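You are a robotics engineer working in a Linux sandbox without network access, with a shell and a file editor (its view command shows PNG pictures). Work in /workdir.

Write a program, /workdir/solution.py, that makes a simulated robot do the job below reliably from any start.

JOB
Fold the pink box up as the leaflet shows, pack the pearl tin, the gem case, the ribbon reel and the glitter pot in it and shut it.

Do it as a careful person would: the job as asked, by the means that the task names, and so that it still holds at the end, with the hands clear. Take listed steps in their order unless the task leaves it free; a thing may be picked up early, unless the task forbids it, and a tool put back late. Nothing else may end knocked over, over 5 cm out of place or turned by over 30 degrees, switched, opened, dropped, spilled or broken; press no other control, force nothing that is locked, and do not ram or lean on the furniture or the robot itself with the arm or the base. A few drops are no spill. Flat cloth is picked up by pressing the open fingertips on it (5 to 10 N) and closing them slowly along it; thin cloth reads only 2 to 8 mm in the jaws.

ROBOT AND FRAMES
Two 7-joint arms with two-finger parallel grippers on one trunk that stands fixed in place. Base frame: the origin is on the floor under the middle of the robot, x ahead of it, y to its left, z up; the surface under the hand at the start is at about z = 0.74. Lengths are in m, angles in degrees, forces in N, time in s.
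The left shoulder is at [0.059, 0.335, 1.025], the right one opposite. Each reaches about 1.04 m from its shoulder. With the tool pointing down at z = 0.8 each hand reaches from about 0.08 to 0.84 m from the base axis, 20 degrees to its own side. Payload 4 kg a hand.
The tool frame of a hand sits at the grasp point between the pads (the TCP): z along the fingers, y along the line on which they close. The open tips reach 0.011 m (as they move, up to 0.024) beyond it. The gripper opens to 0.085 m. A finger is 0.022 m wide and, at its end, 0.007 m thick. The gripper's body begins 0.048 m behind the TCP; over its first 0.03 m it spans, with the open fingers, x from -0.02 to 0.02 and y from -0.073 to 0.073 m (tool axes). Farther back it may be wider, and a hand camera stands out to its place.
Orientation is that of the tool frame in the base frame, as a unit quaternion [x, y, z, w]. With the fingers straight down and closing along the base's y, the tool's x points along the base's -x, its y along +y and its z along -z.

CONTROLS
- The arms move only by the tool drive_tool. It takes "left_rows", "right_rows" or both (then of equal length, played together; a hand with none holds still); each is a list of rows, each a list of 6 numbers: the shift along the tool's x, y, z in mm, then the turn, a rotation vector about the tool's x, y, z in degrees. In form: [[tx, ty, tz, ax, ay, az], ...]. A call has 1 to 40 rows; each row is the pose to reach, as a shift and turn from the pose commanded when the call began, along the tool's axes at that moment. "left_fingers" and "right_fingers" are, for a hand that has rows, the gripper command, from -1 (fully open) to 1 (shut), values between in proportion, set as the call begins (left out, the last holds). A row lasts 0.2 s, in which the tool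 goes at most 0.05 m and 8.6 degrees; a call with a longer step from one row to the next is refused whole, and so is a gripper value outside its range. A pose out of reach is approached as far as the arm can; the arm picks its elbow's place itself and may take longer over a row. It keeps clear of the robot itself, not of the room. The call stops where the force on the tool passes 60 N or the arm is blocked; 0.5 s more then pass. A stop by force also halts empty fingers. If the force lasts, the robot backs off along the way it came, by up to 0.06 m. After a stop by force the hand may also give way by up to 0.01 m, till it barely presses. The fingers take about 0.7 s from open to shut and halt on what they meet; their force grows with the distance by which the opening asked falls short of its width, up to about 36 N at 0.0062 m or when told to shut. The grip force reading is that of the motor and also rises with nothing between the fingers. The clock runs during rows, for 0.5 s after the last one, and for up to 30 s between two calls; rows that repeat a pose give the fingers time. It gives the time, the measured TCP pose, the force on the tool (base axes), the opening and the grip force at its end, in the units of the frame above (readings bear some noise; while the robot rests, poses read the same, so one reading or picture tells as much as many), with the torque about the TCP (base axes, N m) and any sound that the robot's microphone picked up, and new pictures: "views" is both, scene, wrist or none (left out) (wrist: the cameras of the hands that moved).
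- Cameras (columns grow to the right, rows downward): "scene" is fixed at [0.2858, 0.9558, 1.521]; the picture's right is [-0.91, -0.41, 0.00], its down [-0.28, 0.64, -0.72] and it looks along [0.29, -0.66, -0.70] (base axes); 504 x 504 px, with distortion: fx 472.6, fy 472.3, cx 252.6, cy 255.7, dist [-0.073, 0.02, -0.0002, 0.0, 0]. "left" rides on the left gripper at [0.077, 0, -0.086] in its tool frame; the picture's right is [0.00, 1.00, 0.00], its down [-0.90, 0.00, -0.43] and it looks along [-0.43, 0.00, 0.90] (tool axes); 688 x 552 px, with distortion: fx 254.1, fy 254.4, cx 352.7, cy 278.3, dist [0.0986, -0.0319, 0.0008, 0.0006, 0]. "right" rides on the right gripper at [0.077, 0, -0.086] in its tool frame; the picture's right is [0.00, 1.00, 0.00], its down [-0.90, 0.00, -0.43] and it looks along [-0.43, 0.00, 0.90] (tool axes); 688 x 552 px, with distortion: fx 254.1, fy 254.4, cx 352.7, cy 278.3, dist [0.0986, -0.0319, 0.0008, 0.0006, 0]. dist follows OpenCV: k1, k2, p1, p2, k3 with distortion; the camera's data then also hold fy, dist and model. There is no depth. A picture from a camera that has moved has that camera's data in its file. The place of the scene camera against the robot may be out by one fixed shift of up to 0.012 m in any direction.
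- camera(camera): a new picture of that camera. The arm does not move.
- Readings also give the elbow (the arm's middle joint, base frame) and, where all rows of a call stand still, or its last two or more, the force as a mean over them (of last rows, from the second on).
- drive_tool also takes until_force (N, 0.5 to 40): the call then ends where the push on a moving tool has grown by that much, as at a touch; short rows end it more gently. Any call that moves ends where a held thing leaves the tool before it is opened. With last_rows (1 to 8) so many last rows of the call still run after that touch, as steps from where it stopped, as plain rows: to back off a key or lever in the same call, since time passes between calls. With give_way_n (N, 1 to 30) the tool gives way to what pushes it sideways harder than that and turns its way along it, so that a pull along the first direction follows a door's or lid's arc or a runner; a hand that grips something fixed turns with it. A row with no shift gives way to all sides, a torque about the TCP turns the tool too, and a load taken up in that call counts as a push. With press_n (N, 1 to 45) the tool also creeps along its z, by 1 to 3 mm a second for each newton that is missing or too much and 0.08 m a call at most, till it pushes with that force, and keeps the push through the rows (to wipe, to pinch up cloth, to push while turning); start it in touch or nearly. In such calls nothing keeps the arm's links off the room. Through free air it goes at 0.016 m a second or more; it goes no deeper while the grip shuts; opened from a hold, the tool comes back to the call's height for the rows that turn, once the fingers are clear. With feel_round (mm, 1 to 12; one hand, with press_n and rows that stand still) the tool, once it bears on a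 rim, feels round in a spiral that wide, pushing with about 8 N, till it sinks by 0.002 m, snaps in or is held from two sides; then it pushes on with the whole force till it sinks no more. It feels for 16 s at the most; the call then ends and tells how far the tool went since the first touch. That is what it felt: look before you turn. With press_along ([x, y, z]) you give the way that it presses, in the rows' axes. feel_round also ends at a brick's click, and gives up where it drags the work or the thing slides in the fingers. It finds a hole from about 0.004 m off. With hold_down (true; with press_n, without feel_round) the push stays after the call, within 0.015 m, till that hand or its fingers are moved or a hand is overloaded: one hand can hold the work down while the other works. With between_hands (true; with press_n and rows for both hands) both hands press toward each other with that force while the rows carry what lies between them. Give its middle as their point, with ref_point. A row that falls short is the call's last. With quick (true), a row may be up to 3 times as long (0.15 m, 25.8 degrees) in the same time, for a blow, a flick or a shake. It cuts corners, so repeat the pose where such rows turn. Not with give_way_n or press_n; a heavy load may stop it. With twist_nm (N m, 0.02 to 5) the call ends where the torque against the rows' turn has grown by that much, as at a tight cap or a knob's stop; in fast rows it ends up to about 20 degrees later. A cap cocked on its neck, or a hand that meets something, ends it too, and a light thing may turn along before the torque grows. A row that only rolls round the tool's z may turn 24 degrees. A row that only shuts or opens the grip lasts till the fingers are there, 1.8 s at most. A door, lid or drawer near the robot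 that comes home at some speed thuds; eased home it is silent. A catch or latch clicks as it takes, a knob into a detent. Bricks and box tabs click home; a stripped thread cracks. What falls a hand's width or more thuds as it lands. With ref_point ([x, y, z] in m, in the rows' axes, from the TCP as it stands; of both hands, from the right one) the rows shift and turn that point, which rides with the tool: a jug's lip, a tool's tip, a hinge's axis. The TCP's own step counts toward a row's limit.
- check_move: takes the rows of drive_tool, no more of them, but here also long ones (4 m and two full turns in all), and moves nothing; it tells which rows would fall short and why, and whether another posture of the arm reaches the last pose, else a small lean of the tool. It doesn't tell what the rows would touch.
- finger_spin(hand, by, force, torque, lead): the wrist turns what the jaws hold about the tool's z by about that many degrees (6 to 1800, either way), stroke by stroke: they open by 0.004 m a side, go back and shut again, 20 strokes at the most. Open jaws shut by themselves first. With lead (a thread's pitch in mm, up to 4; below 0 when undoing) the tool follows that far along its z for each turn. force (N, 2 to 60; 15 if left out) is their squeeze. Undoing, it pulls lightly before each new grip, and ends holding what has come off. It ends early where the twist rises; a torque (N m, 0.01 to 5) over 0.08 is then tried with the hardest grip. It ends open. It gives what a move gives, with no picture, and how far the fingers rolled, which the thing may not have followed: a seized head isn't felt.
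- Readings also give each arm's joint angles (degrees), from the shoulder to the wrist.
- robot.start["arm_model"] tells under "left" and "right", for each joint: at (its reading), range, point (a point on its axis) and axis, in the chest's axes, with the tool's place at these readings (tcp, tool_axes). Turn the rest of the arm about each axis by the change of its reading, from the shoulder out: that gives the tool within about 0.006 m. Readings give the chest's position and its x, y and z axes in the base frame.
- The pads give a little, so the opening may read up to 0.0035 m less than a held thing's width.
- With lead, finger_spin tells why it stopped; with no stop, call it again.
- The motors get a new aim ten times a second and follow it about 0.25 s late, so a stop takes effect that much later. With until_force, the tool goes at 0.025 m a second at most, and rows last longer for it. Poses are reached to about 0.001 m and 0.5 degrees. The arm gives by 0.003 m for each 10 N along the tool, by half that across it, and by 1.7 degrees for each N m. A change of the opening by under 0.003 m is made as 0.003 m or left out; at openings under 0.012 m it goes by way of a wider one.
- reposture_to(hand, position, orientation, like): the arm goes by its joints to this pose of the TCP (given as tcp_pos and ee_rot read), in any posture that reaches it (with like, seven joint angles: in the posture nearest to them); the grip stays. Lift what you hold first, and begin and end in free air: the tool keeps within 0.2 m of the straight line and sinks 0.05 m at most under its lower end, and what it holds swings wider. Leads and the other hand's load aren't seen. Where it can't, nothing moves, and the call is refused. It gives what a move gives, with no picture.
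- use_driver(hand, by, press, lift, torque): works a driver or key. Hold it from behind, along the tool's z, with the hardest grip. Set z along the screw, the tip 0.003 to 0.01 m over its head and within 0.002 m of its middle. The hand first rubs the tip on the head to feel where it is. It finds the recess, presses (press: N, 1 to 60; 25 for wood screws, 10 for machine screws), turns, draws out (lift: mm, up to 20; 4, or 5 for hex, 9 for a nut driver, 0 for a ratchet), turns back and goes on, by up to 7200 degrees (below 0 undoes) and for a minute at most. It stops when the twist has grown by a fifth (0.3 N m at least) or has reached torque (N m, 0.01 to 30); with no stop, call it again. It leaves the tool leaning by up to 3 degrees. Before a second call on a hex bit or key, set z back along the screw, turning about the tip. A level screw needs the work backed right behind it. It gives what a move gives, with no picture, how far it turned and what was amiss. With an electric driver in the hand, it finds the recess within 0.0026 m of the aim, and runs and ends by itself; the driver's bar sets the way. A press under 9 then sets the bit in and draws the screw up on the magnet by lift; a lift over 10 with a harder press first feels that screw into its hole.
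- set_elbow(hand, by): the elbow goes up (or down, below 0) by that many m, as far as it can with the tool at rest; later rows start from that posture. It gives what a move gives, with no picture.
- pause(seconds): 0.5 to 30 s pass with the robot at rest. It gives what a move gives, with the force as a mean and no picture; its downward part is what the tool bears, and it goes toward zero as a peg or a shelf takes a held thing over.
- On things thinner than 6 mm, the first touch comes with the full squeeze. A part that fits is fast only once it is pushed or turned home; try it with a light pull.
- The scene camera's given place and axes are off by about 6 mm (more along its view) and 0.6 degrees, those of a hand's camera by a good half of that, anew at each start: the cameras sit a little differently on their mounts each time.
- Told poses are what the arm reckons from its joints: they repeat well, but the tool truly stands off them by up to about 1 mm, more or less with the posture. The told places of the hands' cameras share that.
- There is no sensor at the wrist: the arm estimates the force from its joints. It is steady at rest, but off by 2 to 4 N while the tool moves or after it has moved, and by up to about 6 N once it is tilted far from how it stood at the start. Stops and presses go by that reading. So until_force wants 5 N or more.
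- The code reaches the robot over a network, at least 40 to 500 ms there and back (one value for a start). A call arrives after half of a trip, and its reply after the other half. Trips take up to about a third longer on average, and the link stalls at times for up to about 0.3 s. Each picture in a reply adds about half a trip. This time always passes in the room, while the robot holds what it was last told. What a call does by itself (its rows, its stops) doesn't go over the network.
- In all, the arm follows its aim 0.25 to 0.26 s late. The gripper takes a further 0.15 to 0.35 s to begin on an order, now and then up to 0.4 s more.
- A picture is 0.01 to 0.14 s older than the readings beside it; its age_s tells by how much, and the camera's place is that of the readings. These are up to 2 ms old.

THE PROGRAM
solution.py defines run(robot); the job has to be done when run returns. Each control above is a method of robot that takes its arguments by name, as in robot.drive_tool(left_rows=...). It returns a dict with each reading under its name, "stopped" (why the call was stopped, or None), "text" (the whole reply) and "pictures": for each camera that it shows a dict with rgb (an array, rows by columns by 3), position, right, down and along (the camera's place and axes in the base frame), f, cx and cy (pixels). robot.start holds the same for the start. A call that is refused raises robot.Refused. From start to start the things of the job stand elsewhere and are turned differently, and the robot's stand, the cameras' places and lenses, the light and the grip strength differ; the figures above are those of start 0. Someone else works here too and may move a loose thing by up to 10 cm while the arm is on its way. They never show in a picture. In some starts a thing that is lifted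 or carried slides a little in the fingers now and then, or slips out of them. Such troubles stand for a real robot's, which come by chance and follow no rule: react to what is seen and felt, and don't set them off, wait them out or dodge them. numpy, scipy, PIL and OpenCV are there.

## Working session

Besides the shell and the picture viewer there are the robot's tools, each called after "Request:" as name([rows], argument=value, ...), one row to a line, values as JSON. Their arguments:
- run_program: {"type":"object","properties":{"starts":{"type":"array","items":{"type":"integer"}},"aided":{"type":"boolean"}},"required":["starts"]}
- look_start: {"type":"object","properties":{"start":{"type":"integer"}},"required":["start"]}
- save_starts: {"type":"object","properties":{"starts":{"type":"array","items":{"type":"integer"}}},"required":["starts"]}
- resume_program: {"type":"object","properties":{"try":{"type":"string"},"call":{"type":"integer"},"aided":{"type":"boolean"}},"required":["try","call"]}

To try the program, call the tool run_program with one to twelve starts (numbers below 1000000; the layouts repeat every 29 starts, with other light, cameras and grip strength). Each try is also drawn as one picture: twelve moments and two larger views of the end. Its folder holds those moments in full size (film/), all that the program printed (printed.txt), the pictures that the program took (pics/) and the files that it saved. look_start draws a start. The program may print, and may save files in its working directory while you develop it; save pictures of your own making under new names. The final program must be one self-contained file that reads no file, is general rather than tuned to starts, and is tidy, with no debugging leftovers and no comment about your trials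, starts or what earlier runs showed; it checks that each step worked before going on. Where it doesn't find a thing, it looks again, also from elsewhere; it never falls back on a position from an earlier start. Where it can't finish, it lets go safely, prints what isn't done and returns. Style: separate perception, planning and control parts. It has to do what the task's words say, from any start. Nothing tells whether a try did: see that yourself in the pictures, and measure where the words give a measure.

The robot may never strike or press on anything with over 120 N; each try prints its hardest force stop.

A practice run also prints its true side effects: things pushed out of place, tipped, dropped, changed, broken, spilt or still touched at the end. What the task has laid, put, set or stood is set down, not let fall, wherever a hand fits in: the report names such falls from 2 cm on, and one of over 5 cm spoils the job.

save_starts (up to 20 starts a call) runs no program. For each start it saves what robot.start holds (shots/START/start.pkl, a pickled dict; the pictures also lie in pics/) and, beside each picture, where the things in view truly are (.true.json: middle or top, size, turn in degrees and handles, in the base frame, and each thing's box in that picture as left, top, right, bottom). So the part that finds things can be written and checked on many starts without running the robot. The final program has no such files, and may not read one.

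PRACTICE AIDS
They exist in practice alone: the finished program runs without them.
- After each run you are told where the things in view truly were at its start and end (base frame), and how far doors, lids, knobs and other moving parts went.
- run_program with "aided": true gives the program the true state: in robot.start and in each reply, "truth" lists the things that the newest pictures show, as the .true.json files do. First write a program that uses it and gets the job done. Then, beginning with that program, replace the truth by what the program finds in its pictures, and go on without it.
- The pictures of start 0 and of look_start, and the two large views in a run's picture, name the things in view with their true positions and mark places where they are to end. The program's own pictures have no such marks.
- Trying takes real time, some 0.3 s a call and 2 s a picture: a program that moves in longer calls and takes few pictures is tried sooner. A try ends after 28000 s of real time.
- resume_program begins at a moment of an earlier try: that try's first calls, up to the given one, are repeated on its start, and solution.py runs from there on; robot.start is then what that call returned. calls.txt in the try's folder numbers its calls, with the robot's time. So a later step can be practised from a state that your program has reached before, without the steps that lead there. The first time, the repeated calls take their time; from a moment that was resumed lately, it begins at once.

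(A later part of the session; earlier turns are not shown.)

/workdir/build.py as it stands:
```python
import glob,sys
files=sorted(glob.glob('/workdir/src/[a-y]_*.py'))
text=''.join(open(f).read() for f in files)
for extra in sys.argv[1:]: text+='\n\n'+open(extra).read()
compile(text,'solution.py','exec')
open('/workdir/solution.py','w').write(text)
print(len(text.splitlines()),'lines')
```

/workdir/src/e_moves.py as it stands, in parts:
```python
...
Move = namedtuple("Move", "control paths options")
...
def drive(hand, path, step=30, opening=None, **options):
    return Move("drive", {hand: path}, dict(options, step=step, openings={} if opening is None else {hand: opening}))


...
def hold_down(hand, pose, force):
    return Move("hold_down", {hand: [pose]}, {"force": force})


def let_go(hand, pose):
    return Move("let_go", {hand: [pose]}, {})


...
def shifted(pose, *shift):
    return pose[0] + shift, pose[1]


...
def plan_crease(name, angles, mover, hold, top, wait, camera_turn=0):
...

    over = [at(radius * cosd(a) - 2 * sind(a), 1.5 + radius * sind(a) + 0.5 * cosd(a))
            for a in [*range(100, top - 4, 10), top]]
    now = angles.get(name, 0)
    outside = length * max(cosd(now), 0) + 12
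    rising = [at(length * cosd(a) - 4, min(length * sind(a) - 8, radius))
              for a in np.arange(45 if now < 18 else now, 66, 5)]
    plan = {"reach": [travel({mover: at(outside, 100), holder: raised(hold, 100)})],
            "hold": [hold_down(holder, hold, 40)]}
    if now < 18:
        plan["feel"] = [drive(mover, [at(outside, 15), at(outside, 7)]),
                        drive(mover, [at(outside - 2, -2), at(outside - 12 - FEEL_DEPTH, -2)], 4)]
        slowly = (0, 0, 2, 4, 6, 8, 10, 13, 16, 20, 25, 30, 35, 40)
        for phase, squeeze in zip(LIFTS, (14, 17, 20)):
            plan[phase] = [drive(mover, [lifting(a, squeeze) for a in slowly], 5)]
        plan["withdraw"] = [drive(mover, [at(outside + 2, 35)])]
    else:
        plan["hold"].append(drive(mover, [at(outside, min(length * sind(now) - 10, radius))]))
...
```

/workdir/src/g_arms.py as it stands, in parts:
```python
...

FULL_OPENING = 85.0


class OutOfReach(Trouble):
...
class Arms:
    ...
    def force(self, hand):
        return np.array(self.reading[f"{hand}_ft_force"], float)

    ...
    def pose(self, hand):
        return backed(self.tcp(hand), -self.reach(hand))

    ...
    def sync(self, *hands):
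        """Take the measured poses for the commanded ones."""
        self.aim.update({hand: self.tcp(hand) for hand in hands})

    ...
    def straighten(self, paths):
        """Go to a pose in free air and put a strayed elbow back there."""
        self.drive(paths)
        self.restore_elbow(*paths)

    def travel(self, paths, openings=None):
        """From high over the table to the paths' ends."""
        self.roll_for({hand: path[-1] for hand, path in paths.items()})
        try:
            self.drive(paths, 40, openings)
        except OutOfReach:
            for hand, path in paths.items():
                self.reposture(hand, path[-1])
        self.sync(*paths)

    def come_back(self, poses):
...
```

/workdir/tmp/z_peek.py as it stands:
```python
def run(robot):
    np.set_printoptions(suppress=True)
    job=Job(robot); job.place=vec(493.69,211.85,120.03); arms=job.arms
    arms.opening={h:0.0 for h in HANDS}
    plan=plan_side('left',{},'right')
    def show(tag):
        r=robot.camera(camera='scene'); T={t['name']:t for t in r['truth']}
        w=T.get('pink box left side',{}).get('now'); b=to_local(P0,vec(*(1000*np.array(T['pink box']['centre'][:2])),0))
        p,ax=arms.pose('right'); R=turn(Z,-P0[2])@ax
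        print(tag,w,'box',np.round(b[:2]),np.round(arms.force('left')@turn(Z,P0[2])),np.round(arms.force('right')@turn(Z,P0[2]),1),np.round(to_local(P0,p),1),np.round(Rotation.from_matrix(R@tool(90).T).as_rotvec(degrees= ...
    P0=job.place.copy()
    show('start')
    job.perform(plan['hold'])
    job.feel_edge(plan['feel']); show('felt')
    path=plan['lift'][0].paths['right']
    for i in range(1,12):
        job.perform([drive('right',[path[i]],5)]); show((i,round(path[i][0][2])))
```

Request:
resume_program(try="073_start161", call=29, aided=true)

```text
start 161: the program ran to its end; ended at 94 s after 28 calls; force stops 0; side effects: kit box is still touched; picture: runs/089_start161/film.png
truly, at the start (base frame, m): pink box middle [0.494, 0.212, 0.741], turned 30.0 degrees; pearl tin middle [0.41, -0.104, 0.754], turned 10.0 degrees; pink box inside top [0.493, 0.214, 0.743], turned 30.0 degrees; gem case middle [0.493, -0.09, 0.754], turned 10.0 degrees; ribbon reel middle [0.424, -0.187, 0.754], turned 10.0 degrees; glitter pot middle [0.507, -0.173, 0.754], turned 10.0 degrees; pink box front wall middle [0.542, 0.129, 0.741], turned to -0.0 degrees (shut 90.0, open 0.0); pink box wall top middle [0.555, 0.106, 0.741], turned to -0.0 degrees (shut 90.0, open 0.0); pink box right side middle [0.59, 0.268, 0.741], turned to 0.0 degrees (shut 90.0, open 0.0); pink box left side middle [0.398, 0.157, 0.741], turned to 0.0 degrees (shut 90.0, open 0.0); pink box inner wall middle [0.569, 0.082, 0.741], turned to 0.0 degrees (shut 90.0, open 0.0); pink box back wall middle [0.446, 0.295, 0.741], turned to -0.0 degrees (shut 90.0, open 0.0); pink box right front ear middle [0.638, 0.183, 0.741], turned to -0.0 degrees (shut 90.0, open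 0.0); pink box left front ear middle [0.447, 0.073, 0.741], turned to -0.0 degrees (shut 90.0, open 0.0); pink box right back ear middle [0.542, 0.35, 0.741], turned to 0.0 degrees (shut 90.0, open 0.0); pink box left back ear middle [0.351, 0.24, 0.741], turned to 0.0 degrees (shut 90.0, open 0.0)
truly, at the end (base frame, m): pink box middle [0.5, 0.214, 0.741], turned 29.0 degrees; pearl tin middle [0.41, -0.104, 0.754], turned 10.0 degrees; pink box inside top [0.499, 0.215, 0.743], turned 29.0 degrees; pink box left side middle [0.403, 0.16, 0.741], turned to 0.0 degrees (shut 90.0, open 0.0); pink box right side middle [0.596, 0.267, 0.742], turned to 0.2 degrees (shut 90.0, open 0.0); pink box front wall middle [0.546, 0.13, 0.742], turned to 0.0 degrees (shut 90.0, open 0.0); pink box back wall middle [0.453, 0.297, 0.741], turned to 0.1 degrees (shut 90.0, open 0.0); pink box left back ear middle [0.357, 0.243, 0.742], turned to 0.1 degrees (shut 90.0, open 0.0); pink box left front ear middle [0.45, 0.075, 0.742], turned to 0.0 degrees (shut 90.0, open 0.0); pink box right back ear middle [0.55, 0.35, 0.742], turned to 0.3 degrees (shut 90.0, open 0.0); pink box right front ear middle [0.644, 0.182, 0.742], turned to 0.1 degrees (shut 90.0, open 0.0); pink box wall top middle [0.56, 0.106, 0.742], turned to -0.0 degrees (shut 90.0, open 0.0); pink box inner wall middle [0.573, 0.082, 0.742], turned to -0.0 degrees (shut 90.0, open 0.0); pink box lid middle [0.409, 0.376, 0.742], turned to -0.1 degrees (shut 90.0, open 0.0); pink box left lid wing middle [0.32, 0.33, 0.742], turned to -0.0 degrees (shut 90.0, open 0.0); pink box right lid wing middle [0.495, 0.428, 0.742], turned to 0.0 degrees (shut 90.0, open 0.0)
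truly, parts that move: pink box front wall turns from 90 (shut) to 0 (open) degrees: -0 at the start, -0 to -0 on the way, 0 at the end; pink box wall top turns from 90 (shut) to 0 (open) degrees: -0 at the start, -0 to -0 on the way, -0 at the end; pink box right side turns from 90 (shut) to 0 (open) degrees: 0 at the start, 0 to 0.2 on the way, 0.2 at the end; pink box left side turns from 90 (shut) to 0 (open) degrees: 0 at the start, 0 to 11.7 on the way, 0 at the end; pink box inner wall turns from 90 (shut) to 0 (open) degrees: 0 at the start, 0 to 0 on the way, -0 at the end; pink box back wall turns from 90 (shut) to 0 (open) degrees: -0 at the start, -0 to 0.1 on the way, 0.1 at the end; pink box right front ear turns from 90 (shut) to 0 (open) degrees: -0 at the start, -0 to 0.1 on the way, 0.1 at the end; pink box left front ear turns from 90 (shut) to 0 (open) degrees: -0 at the start, -0 to -0 on the way, 0 at the end
start 0.0 box [-0. -0.] [1. 0. 0.] [ 0.9 -1.6  1.9] [  0.6 158.3 100.1] [-0.1 -0.3 -0.2]
felt -0.0 box [-0. -0.] [ 9.  5. 41.] [-0.7 13.9 11. ] [  0.6 144.8  -0.9] [0.9 0.3 0.1]
(1, -2) -0.0 box [-1. -4.] [ 5.  2. 38.] [-0.1 16.   9.9] [  1.  141.3  -0.6] [1.3 0.4 0.2]
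(2, 0) 0.0 box [-1. -4.] [ 5.  2. 38.] [ 0.2 15.4  8.4] [  1.  141.1  -0.6] [1.3 0.4 0.2]
(3, 2) 0.0 box [-1. -4.] [ 5.  2. 38.] [ 1. 14.  5.] [  1.  140.9  -0.6] [1.4 0.3 0.2]
(4, 3) 0.1 box [-2. -5.] [ 5.  1. 38.] [ 1.4 13.2  3.3] [  1.4 140.7  -0.5] [1.4 0.3 0.2]
(5, 5) 1.9 box [-2. -5.] [ 5.  1. 38.] [ 2.1 11.2  1.6] [  1.1 140.4   1. ] [1.3 0.3 0.2]
(6, 6) 3.6 box [-2. -5.] [ 6.  1. 38.] [ 1.9 11.4  1.7] [  0.9 140.1   2.2] [1.3 0.3 0.2]
(7, 9) 5.4 box [-2. -5.] [ 5.  1. 38.] [ 1.  11.3  1.3] [  0.8 140.    3.7] [1.3 0.4 0.2]
(8, 11) 8.2 box [-2. -5.] [ 5.  1. 38.] [ 0.5 10.7  1.4] [  0.6 139.5   5.9] [1.3 0.4 0.2]
(9, 14) 11.7 box [-1. -6.] [ 5.  0. 38.] [ 0.2 10.7  1.2] [  0.9 138.7   9.1] [1.3 0.4 0.2]
(10, 17) 0.0 box [-1. -7.] [ 4.  0. 37.] [ 0.1 -1.8  2.6] [ -0.7 128.6  17.7] [-0.2  0.2 -0.1]
(11, 21) 0.0 box [-1. -7.] [ 4.  1. 38.] [ 1.  -1.9  1. ] [ -0.3 129.6  20.6] [0.1 0.2 0.1]
```

```bash
cd /workdir; cut -c1-190 runs/089_start161/printed.txt
```

```text
start 0.0 box [-0. -0.] [1. 0. 0.] [ 0.9 -1.6  1.9] [  0.6 158.3 100.1] [-0.1 -0.3 -0.2]
felt -0.0 box [-0. -0.] [ 9.  5. 41.] [-0.7 13.9 11. ] [  0.6 144.8  -0.9] [0.9 0.3 0.1]
(1, -2) -0.0 box [-1. -4.] [ 5.  2. 38.] [-0.1 16.   9.9] [  1.  141.3  -0.6] [1.3 0.4 0.2]
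(2, 0) 0.0 box [-1. -4.] [ 5.  2. 38.] [ 0.2 15.4  8.4] [  1.  141.1  -0.6] [1.3 0.4 0.2]
(3, 2) 0.0 box [-1. -4.] [ 5.  2. 38.] [ 1. 14.  5.] [  1.  140.9  -0.6] [1.4 0.3 0.2]
(4, 3) 0.1 box [-2. -5.] [ 5.  1. 38.] [ 1.4 13.2  3.3] [  1.4 140.7  -0.5] [1.4 0.3 0.2]
(5, 5) 1.9 box [-2. -5.] [ 5.  1. 38.] [ 2.1 11.2  1.6] [  1.1 140.4   1. ] [1.3 0.3 0.2]
(6, 6) 3.6 box [-2. -5.] [ 6.  1. 38.] [ 1.9 11.4  1.7] [  0.9 140.1   2.2] [1.3 0.3 0.2]
(7, 9) 5.4 box [-2. -5.] [ 5.  1. 38.] [ 1.  11.3  1.3] [  0.8 140.    3.7] [1.3 0.4 0.2]
(8, 11) 8.2 box [-2. -5.] [ 5.  1. 38.] [ 0.5 10.7  1.4] [  0.6 139.5   5.9] [1.3 0.4 0.2]
(9, 14) 11.7 box [-1. -6.] [ 5.  0. 38.] [ 0.2 10.7  1.2] [  0.9 138.7   9.1] [1.3 0.4 0.2]
(10, 17) 0.0 box [-1. -7.] [ 4.  0. 37.] [ 0.1 -1.8  2.6] [ -0.7 128.6  17.7] [-0.2  0.2 -0.1]
(11, 21) 0.0 box [-1. -7.] [ 4.  1. 38.] [ 1.  -1.9  1. ] [ -0.3 129.6  20.6] [0.1 0.2 0.1]
```

```bash
cd /workdir; python3 - <<'E'
def sub(f,a,b):
    p='src/'+f; t=open(p).read(); assert t.count(a)==1,(f,a,t.count(a)); open(p,'w').write(t.replace(a,b))
sub('e_moves.py','''def let_go(hand, pose):
''','''def brace(hand, pose, direction, force):
    return Move("brace", {hand: [pose, shifted(pose, *(5 * direction))]}, {"force": force})


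def let_go(hand, pose):
''')
sub('e_moves.py','''            "hold": [hold_down(holder, hold, 40)]}
''','''            "hold": [hold_down(holder, hold, 40), brace(holder, hold, out, 40)]}
''')
sub('g_arms.py','''        self.drive(paths)
        self.drive({hand: [pose] * 4}, press_n=force, press_along=(-Z @ pose[1]).tolist(), hold_down=True)
        self.sync(hand)
''','''        self.drive(paths)
        self.press(hand, pose, force)

    def brace(self, paths, force):
        """Take the sideways strain out of a hand that holds down, and lean it against a push to come."""
        (hand, (start, end)), = paths.items()
        relief = np.clip(SIDEWAYS_GIVE * self.force(hand) * [1, 1, 0], -10, 10)
        self.press(hand, shifted(self.pose(hand), *(relief + end[0] - start[0])), force)

    def press(self, hand, pose, force):
        self.drive({hand: [pose] * 4}, press_n=force, press_along=(-Z @ pose[1]).tolist(), hold_down=True)
        self.sync(hand)
''')
sub('g_arms.py','''FULL_OPENING = 85.0
''','''FULL_OPENING = 85.0
SIDEWAYS_GIVE = 0.7  # mm for each newton at the fingertips
''')
E
sed -i "s/    job.perform(plan\['hold'\])/    job.perform(plan['hold'][:1]); show('held'); job.perform(plan['hold'][1:]); show('braced')/; s/range(1,12)/range(1,14)/" tmp/z_peek.py; python3 build.py tmp/z_peek.py
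```

```text
1772 lines
```

Request:
resume_program(try="073_start161", call=29, aided=true)

```text
start 161: the program ran to its end; ended at 100 s after 35 calls; force stops 0; side effects: kit box is still touched; kit box left side is still touched; picture: runs/090_start161/film.png
truly, at the start (base frame, m): pink box middle [0.494, 0.212, 0.741], turned 30.0 degrees; pearl tin middle [0.41, -0.104, 0.754], turned 10.0 degrees; pink box inside top [0.493, 0.214, 0.743], turned 30.0 degrees; gem case middle [0.493, -0.09, 0.754], turned 10.0 degrees; ribbon reel middle [0.424, -0.187, 0.754], turned 10.0 degrees; glitter pot middle [0.507, -0.173, 0.754], turned 10.0 degrees; pink box front wall middle [0.542, 0.129, 0.741], turned to -0.0 degrees (shut 90.0, open 0.0); pink box wall top middle [0.555, 0.106, 0.741], turned to -0.0 degrees (shut 90.0, open 0.0); pink box right side middle [0.59, 0.268, 0.741], turned to 0.0 degrees (shut 90.0, open 0.0); pink box left side middle [0.398, 0.157, 0.741], turned to 0.0 degrees (shut 90.0, open 0.0); pink box inner wall middle [0.569, 0.082, 0.741], turned to 0.0 degrees (shut 90.0, open 0.0); pink box back wall middle [0.446, 0.295, 0.741], turned to -0.0 degrees (shut 90.0, open 0.0); pink box right front ear middle [0.638, 0.183, 0.741], turned to -0.0 degrees (shut 90.0, open 0.0); pink box left front ear middle [0.447, 0.073, 0.741], turned to -0.0 degrees (shut 90.0, open 0.0); pink box right back ear middle [0.542, 0.35, 0.741], turned to 0.0 degrees (shut 90.0, open 0.0); pink box left back ear middle [0.351, 0.24, 0.741], turned to 0.0 degrees (shut 90.0, open 0.0)
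truly, at the end (base frame, m): pink box middle [0.495, 0.213, 0.741], turned 30.0 degrees; pearl tin middle [0.41, -0.104, 0.754], turned 10.0 degrees; pink box inside top [0.494, 0.215, 0.743], turned 30.0 degrees; gem case middle [0.493, -0.09, 0.754], turned 10.0 degrees; ribbon reel middle [0.424, -0.187, 0.754], turned 10.0 degrees; glitter pot middle [0.507, -0.173, 0.754], turned 10.0 degrees; pink box left side middle [0.402, 0.16, 0.755], turned to 32.8 degrees (shut 90.0, open 0.0); pink box right side middle [0.591, 0.268, 0.741], turned to 0.1 degrees (shut 90.0, open 0.0); pink box front wall middle [0.542, 0.13, 0.742], turned to 0.0 degrees (shut 90.0, open 0.0); pink box back wall middle [0.447, 0.296, 0.741], turned to 0.1 degrees (shut 90.0, open 0.0); pink box left back ear middle [0.355, 0.243, 0.754], turned to 0.1 degrees (shut 90.0, open 0.0); pink box left front ear middle [0.451, 0.076, 0.754], turned to -0.0 degrees (shut 90.0, open 0.0); pink box right back ear middle [0.543, 0.351, 0.742], turned to 0.1 degrees (shut 90.0, open 0.0); pink box right front ear middle [0.639, 0.183, 0.742], turned to 0.0 degrees (shut 90.0, open 0.0); pink box wall top middle [0.556, 0.106, 0.742], turned to -0.0 degrees (shut 90.0, open 0.0); pink box inner wall middle [0.569, 0.083, 0.742], turned to -0.0 degrees (shut 90.0, open 0.0)
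truly, parts that move: pink box front wall turns from 90 (shut) to 0 (open) degrees: -0 at the start, -0 to -0 on the way, 0 at the end; pink box wall top turns from 90 (shut) to 0 (open) degrees: -0 at the start, -0 to -0 on the way, -0 at the end; pink box right side turns from 90 (shut) to 0 (open) degrees: 0 at the start, 0 to 0.1 on the way, 0.1 at the end; pink box left side turns from 90 (shut) to 0 (open) degrees: 0 at the start, 0 to 32.8 on the way, 32.8 at the end; pink box inner wall turns from 90 (shut) to 0 (open) degrees: 0 at the start, 0 to 0 on the way, -0 at the end; pink box back wall turns from 90 (shut) to 0 (open) degrees: -0 at the start, -0 to 0.1 on the way, 0.1 at the end; pink box right front ear turns from 90 (shut) to 0 (open) degrees: -0 at the start, -0 to -0 on the way, 0 at the end; pink box left front ear turns from 90 (shut) to 0 (open) degrees: -0 at the start, -0 to -0 on the way, -0 at the end
start 0.0 box [-0. -0.] [1. 0. 0.] [ 0.9 -1.6  1.9] [  0.8 158.2 100.1] [-0.1 -0.3 -0.2]
held 0.0 box [-0. -0.] [ 9.  7. 40.] [ 1.  -1.7  1.8] [  0.6 158.9 100.7] [-0.2 -0.3 -0.2]
braced 0.0 box [-0. -0.] [-0. -5. 40.] [ 1.  -1.6  1.8] [  0.5 158.8 100.6] [-0.1 -0.3 -0.2]
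felt 0.0 box [-0. -0.] [-1. -5. 39.] [-2.  12.1 11.1] [  0.7 145.2  -0.8] [1.  0.3 0.3]
(1, -2) 0.0 box [-0. -0.] [-1. -6. 39.] [-2.9 19.4 11.8] [  0.6 145.1  -0.6] [1.6 0.4 0.3]
(2, 0) 0.0 box [-0. -0.] [-0. -6. 39.] [-2.4 18.8  9.8] [  0.7 144.9  -0.6] [1.6 0.4 0.5]
(3, 2) 0.0 box [ 1. -1.] [-0. -6. 39.] [-1.7 17.5  6.4] [  0.7 144.8  -0.6] [1.8 0.4 0.5]
(4, 3) 0.1 box [ 1. -1.] [-0. -6. 39.] [-1.3 16.8  4.7] [  0.4 144.7  -0.6] [1.8 0.4 0.5]
(5, 5) 0.3 box [ 1. -1.] [-0. -6. 39.] [-0.8 15.7  1.5] [  0.4 144.6  -0.4] [1.9 0.4 0.5]
(6, 6) 1.5 box [ 1. -1.] [-0. -6. 39.] [-0.8 15.8  1.2] [  0.7 144.7   0.7] [1.9 0.4 0.5]
(7, 9) 3.8 box [ 0. -2.] [-0. -7. 39.] [-0.9 15.6  0.9] [  0.6 144.1   2.6] [1.9 0.4 0.5]
(8, 11) 7.2 box [ 0. -2.] [-0. -7. 39.] [-0.3 15.2  1.2] [  0.8 143.8   5. ] [1.9 0.4 0.5]
(9, 14) 11.3 box [ 0. -2.] [-0. -7. 39.] [-0.5 14.1  1.4] [  0.9 143.2   8.4] [1.8 0.4 0.5]
(10, 17) 15.3 box [ 0. -2.] [-1. -7. 39.] [ 0.3 13.8  0.9] [  0.7 142.2  11.8] [1.6 0.4 0.5]
(11, 21) 20.4 box [ 0. -2.] [-1. -7. 39.] [ 0.3 13.1  1.3] [  0.9 141.1  15.7] [1.6 0.4 0.5]
(12, 24) 27.1 box [ 0. -2.] [-0. -7. 39.] [-0.6 12.4  2.7] [  0.9 139.2  20.9] [1.4 0.3 0.5]
(13, 27) 32.6 box [ 0. -2.] [-1. -7. 39.] [-0.2 13.4  4.3] [  1.  136.9  24.9] [1.3 0.4 0.5]
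```

```bash
cd /workdir && ls && ls src bak && diff -r src bak/src_087; wc -l solution.py bak/solution_087.py
```

```text
__pycache__
arm.py
bak
build.py
cam.py
lib.py
model.py
ops.py
ops2.py
ops3.py
ops4.py
pics
runs
shots
solution.py
src
start0
summ.py
t1.py
tmp
bak:
solution_087.py
src_073
src_076
src_087

src:
a_geo.py
b_view.py
c_find.py
d_track.py
e_moves.py
f_place.py
g_arms.py
h_job.py
diff -r src/e_moves.py bak/src_087/e_moves.py
41,44d40
< def brace(hand, pose, direction, force):
<     return Move("brace", {hand: [pose, shifted(pose, *(5 * direction))]}, {"force": force})
< 
< 
90c86
<             "hold": [hold_down(holder, hold, 40), brace(holder, hold, out, 40)]}
---
>             "hold": [hold_down(holder, hold, 40)]}
diff -r src/g_arms.py bak/src_087/g_arms.py
6d5
< SIDEWAYS_GIVE = 0.7  # mm for each newton at the fingertips
195,203d193
<         self.press(hand, pose, force)
< 
<     def brace(self, paths, force):
<         """Take the sideways strain out of a hand that holds down, and lean it against a push to come."""
<         (hand, (start, end)), = paths.items()
<         relief = np.clip(SIDEWAYS_GIVE * self.force(hand) * [1, 1, 0], -10, 10)
<         self.press(hand, shifted(self.pose(hand), *(relief + end[0] - start[0])), force)
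< 
<     def press(self, hand, pose, force):
  1772 solution.py
  1739 bak/solution_087.py
  3511 total
```

```bash
cd /workdir && cp bak/solution_087.py solution.py && cat src/e_moves.py src/g_arms.py
```

```text
# ==================================================================================== planning
#
# A plan is made from the hinges' present angles. It maps the names of its phases to lists of moves
# in the box frame; a move names a method of Arms, the poses of each hand and further options.

Move = namedtuple("Move", "control paths options")
PAD = 11.0
FEEL_DEPTH = 9.0
LIFTS = ("lift", "lift harder", "lift hardest")
SHUT_FINGERS = np.vstack([lattice([-PAD, PAD], [-5.3, 5.3], [0, -37]), lattice([-7, 7], [-12, 12], [-12, -41])])


def drive(hand, path, step=30, opening=None, **options):
    return Move("drive", {hand: path}, dict(options, step=step, openings={} if opening is None else {hand: opening}))


def drive_both(left, right, step):
    return Move("drive", {"left": left, "right": right}, {"step": step})


def travel(poses, openings=None):
    """From the looking poses through free air; the fingers are shut unless told otherwise."""
    return Move("travel", {hand: [pose] for hand, pose in poses.items()},
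                {"openings": {**dict.fromkeys(poses, 0), **(openings or {})}})


def fingers(hand, pose, opening):
    return drive(hand, [pose] * 4, opening=opening)


def grip(hand, pose, width=CARD):
    return Move("grip", {hand: [pose]}, {"width": width})


def hold_down(hand, pose, force):
    return Move("hold_down", {hand: [pose]}, {"force": force})


def brace(hand, pose, direction, force):
    return Move("brace", {hand: [pose, shifted(pose, *(5 * direction))]}, {"force": force})


def let_go(hand, pose):
    return Move("let_go", {hand: [pose]}, {})


def straighten(hand, pose):
    return Move("straighten", {hand: [pose]}, {})


def dwell(seconds):
    return Move("dwell", {}, {"seconds": seconds})


def raised(pose, z):
    return vec(pose[0][0], pose[0][1], z), pose[1]


def shifted(pose, *shift):
    return pose[0] + shift, pose[1]


def backed(pose, distance):
    return pose[0] - distance * pose[1][:, 2], pose[1]


def plan_crease(name, angles, mover, hold, top, wait, camera_turn=0):
    """Lift a flat panel by its edge with the side of the shut fingers and bend it over to `top`."""
    panel = PANELS[name]
    out = np.cross(Z, panel.axis)
    length = np.max((at_height(panel.outline, 0) - panel.hinge) @ out)
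    hinge = panel.hinge + (200 * X if "wing" in name else 0)
    radius, axes, holder = 0.67 * length, tool(bearing(out) + camera_turn), OTHER[mover]

    def at(u, z):
        return hinge + (u + PAD) * out + z * Z, axes

    def lifting(a, squeeze):
        return at(length * cosd(a) - np.interp(a, [0, 15, 40], [squeeze, squeeze - 1, 6]), (length - 4) * sind(a) - 1.5)

    over = [at(radius * cosd(a) - 2 * sind(a), 1.5 + radius * sind(a) + 0.5 * cosd(a))
            for a in [*range(100, top - 4, 10), top]]
    now = angles.get(name, 0)
    outside = length * max(cosd(now), 0) + 12
    rising = [at(length * cosd(a) - 4, min(length * sind(a) - 8, radius))
              for a in np.arange(45 if now < 18 else now, 66, 5)]
    plan = {"reach": [travel({mover: at(outside, 100), holder: raised(hold, 100)})],
            "hold": [hold_down(holder, hold, 40), brace(holder, hold, out, 40)]}
    if now < 18:
        plan["feel"] = [drive(mover, [at(outside, 15), at(outside, 7)]),
                        drive(mover, [at(outside - 2, -2), at(outside - 12 - FEEL_DEPTH, -2)], 4)]
        slowly = (0, 0, 2, 4, 6, 8, 10, 13, 16, 20, 25, 30, 35, 40)
        for phase, squeeze in zip(LIFTS, (14, 17, 20)):
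            plan[phase] = [drive(mover, [lifting(a, squeeze) for a in slowly], 5)]
        plan["withdraw"] = [drive(mover, [at(outside + 2, 35)])]
    else:
        plan["hold"].append(drive(mover, [at(outside, min(length * sind(now) - 10, radius))]))
    plan["fold"] = [drive(mover, rising + [at(3, radius + 4)] + over, 10), dwell(wait),
                    drive(mover, over[-2::-1] + [at(12, radius + 4), at(32, radius + 4), at(32, 100)]),
                    let_go(holder, raised(hold, 100))]
    return plan


def plan_side(side, angles, mover=None, camera_turn=0, holder_turn=0):
    """Bend a side wall so far over that it springs back to upright."""
    away = -90 * SIGN[side]
    if camera_turn or holder_turn:
        hold = (vec(0, -60 * SIGN[side], 7.5), tool(away + holder_turn, 20, away))
    else:
        hold = (vec(0, -25 * SIGN[side], 7.5), tool(away, 15, away))
    return plan_crease(f"{side} side", angles, mover or side, hold, 152, 15, camera_turn)


def plan_wing(side, angles):
    """Bend a wing so far over that it springs back to just past upright and will pass inside the side wall."""
    away = -90 * SIGN[side]
    return plan_crease(f"{side} wing", angles, side, (vec(200, -25 * SIGN[side], 7.5), tool(away, 15, away)), 166, 5)


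def plan_flap(angles):
    """The flap is only bent upright: its spring against the front wall is what keeps the lid shut."""
    return plan_crease("flap", angles, "left", (vec(145, 0, 7.5), tool(-90, 20, 215)), 98, 0)


def plan_ear(side, end, angles):
    """Sweep an ear round its upright hinge into the box, far enough for it to stay there."""
    s, e, name = SIGN[side], -1 if end == "front" else 1, f"{side} {end} ear"
    top, wait = (150, 0) if end == "front" else (170, 15)
    axes, wall = tool(90 * s), f"{side} side"
    first = min(angles.get(name, 0) - 16, -36 if angles.get(name, 0) < 40 else 40)

    def pushing(a):
        point, panel = on_panel({wall: angles.get(wall, 90), name: a}, name, (108.2 * e, 92 * s, 0))
        tip, normal, push = vec(point[0], point[1], 13), panel[:, 2], unit(panel[:, 2] * [1, 1, 0])
        depth = np.max((tip + SHUT_FINGERS @ axes.T - point) @ normal) + CARD / 2
        return tip - push * depth / (push @ normal), axes

    sweep = [pushing(a) for a in np.linspace(first, top, 13)]
    hold = (vec(-25 * e, -30 * s, 7.5), tool(-90 * s, 15, -90 * s))
    back = [pushing(a) for a in range(top - 15, 70, -15)]
    return {"reach": [travel({side: raised(sweep[0], 100), OTHER[side]: raised(hold, 100)})],
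            "hold": [hold_down(OTHER[side], hold, 32)],
            "fold": [drive(side, sweep[:1]), drive(side, sweep, 20), dwell(wait),
                     drive(side, back + [raised(back[-1], 100)], 20), let_go(OTHER[side], raised(hold, 100))]}


FLOOR_HOLD = (vec(42, 12, 11), tool(0, 27, 45))


def plan_inner_wall(angles):
    """Lift the front wall off the table, stand it up by the inner wall's edge and crease the inner wall."""
    def at(x, z):
        return vec(x, 0, z), tool(180)

    def lifting(a, radius):
        return at(-71.5 - PAD - radius * cosd(a), radius * sind(a) - 0.6)

    def gripping(*folds):
        tip, axes = on_panel(dict(zip(FRONT, folds)), "inner wall", (-141.2, 18, 0))
        return tip, axes @ turn(Z, 25) @ np.column_stack([Y, Z, X])

    scoop, aside = backed(gripping(45, 0, 0), 13), (vec(-210, 0, 90), tool(90))
    flat = angles.get("front wall", 0) <= 10
    plan = {"reach": [travel({"left": raised(FLOOR_HOLD, 100), "right": at(-195, 100) if flat else aside})],
            "hold": [hold_down("left", FLOOR_HOLD, 35)]}
    if flat:
        plan["feel"] = [drive("right", [at(-194, 15), at(-194, 7)]),
                        drive("right", [at(-192, -0.6), at(-182.5 + FEEL_DEPTH, -0.6)], 4)]
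        plan["lift"] = [drive("right", [lifting(a, 93) for a in (4, 9, 14, 19)]
                              + [lifting(12, 94), lifting(5, 96), at(-186, 6), at(-190, 5), at(-190, -0.6)]
                              + [lifting(0, 93)] * 2 + [lifting(a, 94) for a in range(5, 61, 5)], 10),
                        drive("right", [at(-156, 70), at(-186, 40), at(-206, 40)], 15),
                        straighten("right", aside)]
    plan["grip"] = [drive("right", [shifted(scoop, *shift) for shift in
                                    ((-40, 0, 10), (-35, 0, -6), (-10, 0, -6), (0, 0, 0))], 20, opening=85),
                    grip("right", gripping(45, 0, 0))]
    plan["miss"] = [fingers("right", gripping(45, 0, 0), 60), drive("right", [backed(gripping(45, 0, 0), 60), aside])]
    plan["crease"] = [drive("right", [gripping(a, 0, 0) for a in (60, 75, 88, 70, 52)], 10),
                      drive("right", [gripping(*folds) for folds in
                                      ((35, 10, 20), (20, 18, 55), (6, 22, 97), (25, 15, 65), (50, 10, 50))], 10),
                      fingers("right", gripping(50, 10, 50), 40),
                      drive("right", [backed(gripping(50, 10, 50), 55)], 20),
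                      straighten("right", (vec(-150, 5, 125), tool(90))),
                      let_go("left", raised(FLOOR_HOLD, 100))]
    return plan


def plan_roll(_):
    """Raise the front wall, roll the inner wall over the ears and press its tabs home."""
    def astride(x, z, tilt):
        """Open fingers, tilted back over the wall, with the leading fingertip at x, z."""
        along, down = vec(cosd(tilt), 0, sind(tilt)), vec(sind(tilt), 0, -cosd(tilt))
        return vec(x, 5, z) - 18 * along - PAD * sind(20) * down, turn(-Y, tilt) @ tool(90, 20, 270)

    def behind(a):
        x, _, z = on_panel(dict(zip(FRONT, (a, 2, 60))), "inner wall", (-150.2, 0, -1.5))[0]
        return astride(x, z, 48)

    rolling = [(-54, 68, 46), (-53, 60, 38), (-53, 52, 35), (-53, 44, 32), (-54, 36, 28), (-57, 28, 18),
               (-61, 22, 8), (-64, 17, 0)]
    over, pinch, ridge = astride(-136, 122, 20), astride(-50.2, 20, 0), (vec(-67, 60, 66), tool(90, 35, 90))
    return {
        "reach": [travel({"left": raised(FLOOR_HOLD, 100), "right": over})],
        "hold": [hold_down("left", FLOOR_HOLD, 35)],
        "roll": [drive("right", [over, astride(-163, 54, 48)], opening=36),
                 drive("right", [behind(a) for a in (20, 35, 50, 65, 78)], 10),
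                 drive("right", [astride(*via) for via in rolling], 4),
                 fingers("right", pinch, 0)],
        "lock": [let_go("left", raised(FLOOR_HOLD, 100)), drive("left", [raised(ridge, 95)]),
                 hold_down("left", ridge, 35)],
        "squeeze": [fingers("right", pinch, 22), fingers("right", pinch, 0)],
        "leave": [fingers("right", raised(pinch, 24), 40), drive("right", [raised(pinch, 110)]),
                  let_go("left", raised(ridge, 110)), straighten("right", shifted(pinch, 0, -40, 120))],
    }


def plan_back_wall(angles):
    """Hold the back wall down and tip the base up against it. The lid stays flat on the table."""
    hold = (vec(92, 0, 8), tool(90, 35, 15))

    def pushing(a, gap=0):
        """The side of the fingers at the box's lower front edge."""
        squeeze, below, lean = (np.interp(a, [0, 15, 45, 60, 90], part)
                                for part in ([9, 9, 5, 3, 2], [0, 2, 6, 12, 22], [0, 0, 0, 7, 20]))
        return vec(71.5 - PAD - 144.5 * cosd(a) + squeeze - gap, 0, 1 + 143 * sind(a) - below), tool(180, lean, 270)

    start = max(angles.get("back wall", 0) - 5, 0)
    aside = shifted(pushing(45, 60), 0, -40, 60)
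    return {
        "reach": [travel({"left": raised(hold, 130), "right": raised(pushing(0, 25), 130)})],
        "hold": [hold_down("left", hold, 40)],
        "fold": [drive("right", [pushing(start, 25)]),
                 drive("right", [pushing(start, 10)] + [pushing(start + a) for a in (0, 1.5, 3, 5, 7, 9)], 4),
                 drive("right", [pushing(a) for a in np.linspace(start + 12, 92, 17)], 15), dwell(15),
                 drive("right", [pushing(a) for a in (80, 70, 60, 50)] + [pushing(45, 40), aside], 20),
                 let_go("left", raised(hold, 130))],
    }


def wall_grip(side, angles, camera):
    """A pose that pinches a raised side wall."""
    tip, _ = on_panel(angles, f"{side} side", (10, 112 * SIGN[side], 0))
    return tip, tool(camera, 90 - angles[f"{side} side"], 90 * SIGN[side])


def plan_righting(angles):
    """Set the tipped box back on its base by a side wall, which raises the back wall and the lid."""
    hinge, tilt = vec(71.5, 0, 1.5), -angles.get("base", 0)
    tip, axes = wall_grip("left", angles, 180)
    arc = [(hinge + turn(-Y, a) @ (tip - hinge), turn(Y, 0.8 * tilt - a) @ axes) for a in np.linspace(0, tilt - 2, 8)]
    return {"reach": [travel({"left": backed(arc[0], 90)}, {"left": 34})],
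            "hold": [drive("left", arc[:1], 15), grip("left", arc[0])],
            "fold": [drive("left", arc, 8), fingers("left", arc[-1], 20), drive("left", [backed(arc[-1], 75)])]}


def plan_packing(_):
    """The poses over the supplies' slots, to choose the box's place by."""
    return {name: [drive("right", [(vec(*supply.slot, z), tool(0)) for z in (90, 10)], opening=supply.width)]
            for name, supply in SUPPLIES.items()}


def plan_supply(name, foot, heading):
    """Take a supply with the hand at a heading, carry it low over the side wall and set it into its slot."""
    supply = SUPPLIES[name]
    wide = supply.width + 16
    pick = foot + 7.5 * Z, tool(heading)
    held = backed(pick, fingertip_reach(wide) - fingertip_reach(supply.width))
    slot = vec(*supply.slot, CARD + held[0][2] - foot[2]), tool(0)
    return {
        "reach": [travel({"right": raised(pick, 75)}, {"right": wide})],
        "lower": [drive("right", [raised(pick, foot[2] + 28)]), drive("right", [pick], 5, until_force=12)],
        "grip": [grip("right", held, supply.width)],
        "lift": [drive("right", [raised(held, 72)], 15)],
        "carry": [drive("right", [(vec(supply.slot[0], min(foot[1], -130), 72), slot[1]), raised(slot, 72)], 20)],
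        "set down": [drive("right", [raised(slot, 34)], 15), drive("right", [slot], 4, until_force=8)],
        "release": [fingers("right", slot, supply.width + 6), drive("right", [raised(slot, 90)], 20)],
    }


def plan_shutting(angles):
    """The left hand swings the lid over and bears on it; the right tucks the flap in and presses."""
    hold = (vec(-68, -67, 62), tool(90, 35, 270))

    def on_lid(lid, distance, sink):
        return on_panel({"back wall": 90, "lid": lid}, "lid", (119.5 + distance, 20, sink - 1.5))[0]

    def pushing(lid, distance, lean, sink=1):
        axes = tool(0, lean, 0)
        return on_lid(lid, distance, sink) + PAD * axes[:, 0], axes

    def astride(lid, distance, lean, opening, sink=1, camera=90):
        """One fingertip on the lid, the other behind the back wall."""
        return on_lid(lid, distance, sink) + opening / 2 * vec(cosd(lean), 0, -sind(lean)), tool(camera, lean, 0)

    def tucking(lid, flap, lean, sink=0):
        axes = tool(180, lean, 180)
        point = on_panel({"back wall": 90, "lid": lid, "flap": flap}, "flap", (280.7, -15, sink - 1.5))[0]
        return point + PAD * axes[:, 0], axes

    now = angles.get("back wall", 40)
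    raising = [(vec(80.5 + 181.2 * cosd(a), 20, 181.2 * sind(a) - 24), tool(0)) for a in np.linspace(now - 6, 85, 6)]
    start = shifted(raising[0], 20, 0, 8)
    closing = [(10, 102, 1), (20, 95, 4), (28, 85, 9), (35, 75, 14), (43, 60, 20), (50, 48, 26), (55, 40, 30),
               (58, 36, 32)]
    tucks = [(64, 62, 0, 1), (64, 75, 0, 2), (64, 88, 3, 3), (64, 100, 6, 4), (65, 112, 8, 4), (69, 110, 8, 4),
             (73, 107, 8, 4), (76.5, 103, 8, 4)]
    bearing_on = [astride(via[0], 31.5, 39, 42, sink) for via, sink in zip(tucks, (1, 0, 0, 0, 0, 2, 4, 5))]
    first, last = tucking(64, 50, 0), tucking(76.5, 103, 8)
    press, shut = (vec(-49, -15, 48), tool(180)), astride(90, 31.5, 39, 42)
    behind = vec(170, 30, 140), tool(90, 15, 0)
    return {
        "reach": [travel({"left": raised(start, 235), "right": raised(hold, 120)})],
        "hold": [hold_down("right", hold, 28)],
        "swing": [drive("left", [start]), drive("left", raising + [pushing(0, 107, 0, 0)], 20),
                  drive("left", [pushing(*via) for via in closing], 12),
                  drive("left", [astride(58, 36, 32, 0, camera=camera) for camera in (0, 45, 90)]),
                  fingers("left", astride(58, 32, 34, 0), 12),
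                  drive("left", [astride(58, 32, 34, 20)] + [astride(58, 32, 34, 42)] * 3, opening=42),
                  drive("left", [astride(58, 32, 42, 44)]),
                  let_go("right", (vec(-110, -120, 105), tool(135, 20, 250)))],
        "tuck": [drive("left", [astride(64, 31.5, 39, 42, 2)], 10),
                 drive("right", [shifted(first, -20, -80, 30), shifted(first, 0, 0, 25)]), drive("right", [first], 6),
                 drive_both(bearing_on, [tucking(*via) for via in tucks], 2),
                 drive("right", [shifted(last, -10, 0, 1), shifted(last, -25, 0, 10), shifted(last, -25, 0, 50)], 8)],
        "press": [drive("right", [shifted(press, 3, 0, 52)]), drive_both([shut], [press], 5)],
        "leave": [drive("left", [behind, raised(behind, 235)], 20),
                  let_go("right", shifted(press, -40, -125, 130))],
    }


# ===================================================================================== control

FULL_OPENING = 85.0
SIDEWAYS_GIVE = 0.7  # mm for each newton at the fingertips


class OutOfReach(Trouble):
    """An arm cannot follow its path from the posture that it is in."""


def subdivide(starts, paths, step):
    """Rows along paths that are played together, none longer than `step` or turning too far."""
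    rows = {hand: [starts[hand]] for hand in paths}
    for vias in zip(*paths.values()):
        legs = [(rows[hand], rows[hand][-1], via) for hand, via in zip(paths, vias)]
        need = max(max(np.linalg.norm(b[0] - a[0]) / step, angle_between(a[1], b[1]) / (8 if step > 20 else 6))
                   for _, a, b in legs)
        count = max(int(np.ceil(need - 1e-3)), 1)
        for row, a, b in legs:
            swing = Rotation.from_matrix(b[1] @ a[1].T).as_rotvec()
            row += [(a[0] + part * (b[0] - a[0]), cv2.Rodrigues(part * swing)[0] @ a[1])
                    for part in np.arange(1, count + 1) / count]
    return {hand: row[1:] for hand, row in rows.items()}


class Arms:
    """Moves the hands through world poses and keeps the latest readings."""

    def __init__(self, robot):
        self.robot, self.reading, self.clicks = robot, dict(robot.start), 0
        self.opening = {hand: self.width(hand) for hand in HANDS}
        self.load = dict.fromkeys(HANDS, 0.0)
        self.aim = {hand: self.tcp(hand) for hand in HANDS}

    def call(self, control, **arguments):
        try:
            reply = getattr(self.robot, control)(**arguments)
        except self.robot.Refused as refusal:
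            raise Trouble(f"{control} was refused: {refusal}")
        self.reading.update(reply)
        self.clicks += sum(line.count("click") for line in reply["text"].splitlines() if "heard" in line)
        return reply

    def width(self, hand):
        return 1000 * self.reading[f"{hand}_grip_width"]

    def force(self, hand):
        return np.array(self.reading[f"{hand}_ft_force"], float)

    def joints(self, hand):
        return np.array(self.reading[f"{hand}_joint angles"], float)

    def elbow(self, hand):
        return 1000 * np.array(self.reading[f"{hand}_elbow"], float) - TABLE

    def tcp(self, hand):
        return (1000 * np.array(self.reading[f"{hand}_tcp_pos"], float) - TABLE,
                Rotation.from_quat(self.reading[f"{hand}_ee_rot"]).as_matrix())

    def reach(self, hand):
        return fingertip_reach(max(self.opening[hand], self.load[hand]))

    def pose(self, hand):
        return backed(self.tcp(hand), -self.reach(hand))

    def balls(self, hand):
        """Balls that cover a hand and its arm, as they stand."""
        balls, elbow = hand_balls(*self.pose(hand)), self.elbow(hand)
        arm = np.vstack([np.linspace(elbow, end, 6) for end in (balls[-1, :3], SHOULDER * [1, SIGN[hand], 1])])
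        return np.vstack([balls, np.c_[arm, np.full(len(arm), 60.0)]])

    def sync(self, *hands):
        """Take the measured poses for the commanded ones."""
        self.aim.update({hand: self.tcp(hand) for hand in hands})

    def relative(self, hand, poses):
        origin, axes = self.aim[hand]
        return [np.r_[(p - origin) @ axes, Rotation.from_matrix(axes.T @ r).as_rotvec(degrees=True)].tolist()
                for p, r in poses]

    def drive(self, paths, step=30, openings=None, **options):
        """Drive along the paths; True if the move ended early at a touch that was asked for."""
        self.opening.update(openings or {})
        self.load.update({hand: 0.0 for hand in HANDS if self.opening[hand] > 0})
        options.update({f"{hand}_fingers": float(1 - 2 * min(opening / FULL_OPENING, 1))
                        for hand, opening in (openings or {}).items()})
        rows = {hand: [backed(pose, self.reach(hand)) for pose in path] for hand, path in paths.items()}
        for _ in range(20):
            rows = subdivide(self.aim, rows, step)
            turned = np.max([[angle_between(self.aim[hand][1], r) for _, r in row] for hand, row in rows.items()], 0)
            count = min(40, np.argmax(np.r_[turned, 180] > 160))
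            reply = self.call("drive_tool", **options,
                              **{f"{hand}_rows": self.relative(hand, row[:count]) for hand, row in rows.items()})
            self.aim.update({hand: row[count - 1] for hand, row in rows.items()})
            options = {key: value for key, value in options.items() if not key.endswith("fingers")}
            count = self.rows_done(reply, list(rows), count)
            if count is None:
                return True
            rows = {hand: row[count:] for hand, row in rows.items()}
            if not any(rows.values()):
                return False
        raise Trouble("a move makes no headway")

    def rows_done(self, reply, hands, count):
        """How many rows of a call need no repeating; None after a touch."""
        stop = reply["stopped"] or ""
        short = re.search(r"(\w+) hand out of reach.*row (\d+): .*short by ([\d.]+) m and ([\d.]+) deg", reply["text"])
        if stop:
            self.sync(*hands)
            if "as was asked" in stop:
                return None
            if "held thing left" in stop and not any(self.load[hand] for hand in hands):
                return max(int(re.search(r"row (\d+)", stop)[1]) - 2, 0)
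            raise (OutOfReach if "robot's body" in stop else Trouble)(stop.split(";")[0])
        if short:
            self.sync(*hands)
            if float(short[3]) > 0.008 or float(short[4]) > 6:
                raise OutOfReach(short[0])
            return int(short[2])
        return count

    def roll_angle(self, hand):
        """What the last joint would read here with the arm in its standard posture."""
        measured = self.joints(hand)[6]
        return measured + wrap(arm_posture(hand, *self.pose(hand))[0][6] - measured)

    def roll_for(self, poses):
        """Roll the hands where they are, as the poses will need it, and put strayed elbows back."""
        turns = {hand: SIGN[hand] * (np.clip(arm_posture(hand, *pose)[0][6], -160, 160) - self.roll_angle(hand))
                 for hand, pose in poses.items()}
        most = max(abs(angle) for angle in turns.values())
        calls = int(np.ceil(most / 170)) if most > 30 else 0
        for _ in range(calls):
            count = int(np.ceil(most / calls / 22))
            self.call("drive_tool", **{f"{hand}_rows": [[0, 0, 0, 0, 0, float(angle * (i + 1) / count / calls)]
                                                        for i in range(count)] for hand, angle in turns.items()})
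        self.sync(*poses)
        for hand in poses:
            self.restore_elbow(hand)

    def restore_elbow(self, hand):
        if np.linalg.norm(self.elbow(hand) - arm_posture(hand, *self.pose(hand))[1]) > 60:
            with suppress(Trouble):
                self.reposture(hand, self.pose(hand), self.roll_angle(hand))

    def reposture(self, hand, pose, roll=None):
        """Go to a pose by the joints, into the standard posture."""
        joints, (tcp, axes) = arm_posture(hand, *pose)[0], backed(pose, self.reach(hand))
        joints[6] = joints[6] if roll is None else roll
        self.call("reposture_to", hand=hand, position=((tcp + TABLE) / 1000).tolist(),
                  orientation=Rotation.from_matrix(axes).as_quat().tolist(), like=joints.tolist())
        self.sync(hand)

    def straighten(self, paths):
        """Go to a pose in free air and put a strayed elbow back there."""
        self.drive(paths)
        self.restore_elbow(*paths)

    def travel(self, paths, openings=None):
        """From high over the table to the paths' ends."""
        self.roll_for({hand: path[-1] for hand, path in paths.items()})
        try:
            self.drive(paths, 40, openings)
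        except OutOfReach:
            for hand, path in paths.items():
                self.reposture(hand, path[-1])
        self.sync(*paths)

    def come_back(self, poses):
        """Go to poses high over the table, and only there roll the hands."""
        try:
            self.drive({hand: [with_roll(hand, pose, np.clip(self.roll_angle(hand), -150, 150))]
                        for hand, pose in poses.items()}, 40, dict.fromkeys(poses, 0))
        except Trouble:
            self.withdraw(170)
        self.travel({hand: [pose] for hand, pose in poses.items()})

    def grip(self, paths, width):
        """Shut the fingers on a thing of a known width."""
        (hand, (pose,)), = paths.items()
        self.load[hand] = width
        self.drive({hand: [pose] * 4}, openings={hand: 0})
        self.check_grip(hand)

    def check_grip(self, hand):
        if not max(self.load[hand] - 5, 1) < self.width(hand) < self.load[hand] + 3:
            raise Trouble(f"the {hand} fingers stand at {self.width(hand):.0f} mm and do not hold what they should")

    def hold_down(self, paths, force):
        """Set the fingertips down and keep them pressing."""
        (hand, (pose,)), = paths.items()
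        self.drive(paths)
        self.press(hand, pose, force)

    def brace(self, paths, force):
        """Take the sideways strain out of a hand that holds down, and lean it against a push to come."""
        (hand, (start, end)), = paths.items()
        relief = np.clip(SIDEWAYS_GIVE * self.force(hand) * [1, 1, 0], -10, 10)
        self.press(hand, shifted(self.pose(hand), *(relief + end[0] - start[0])), force)

    def press(self, hand, pose, force):
        self.drive({hand: [pose] * 4}, press_n=force, press_along=(-Z @ pose[1]).tolist(), hold_down=True)
        self.sync(hand)

    def let_go(self, paths):
        """End a press by rising straight up, then go on."""
        hand, = paths
        self.sync(hand)
        pose = self.pose(hand)
        self.drive({hand: [raised(pose, pose[0][2] + 40)]}, 20)
        self.sync(hand)
        self.drive(paths)

    def dwell(self, _, seconds):
        if seconds:
            self.call("pause", seconds=seconds)

    def withdraw(self, height):
        """Set down and let go of what is held, and draw both hands out along their fingers and up to a height."""
        for hand in HANDS:
            self.sync(hand)
            with suppress(Trouble):
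                if min(self.load[hand], self.width(hand)) > 4 * CARD:
                    self.drive({hand: [raised(self.pose(hand), 5)]}, 5, until_force=8)
            pose, width, self.load[hand] = self.pose(hand), self.width(hand), 0.0
            with suppress(Trouble):
                if width > 1.5:
                    self.drive({hand: [pose] * 4}, openings={hand: max(width + 8, 24)})
            with suppress(Trouble):
                if width > 1.5 or pose[0][2] < height - 5:
                    self.let_go({hand: [raised(backed(pose, 40), max(height, pose[0][2] + 40))]})
```

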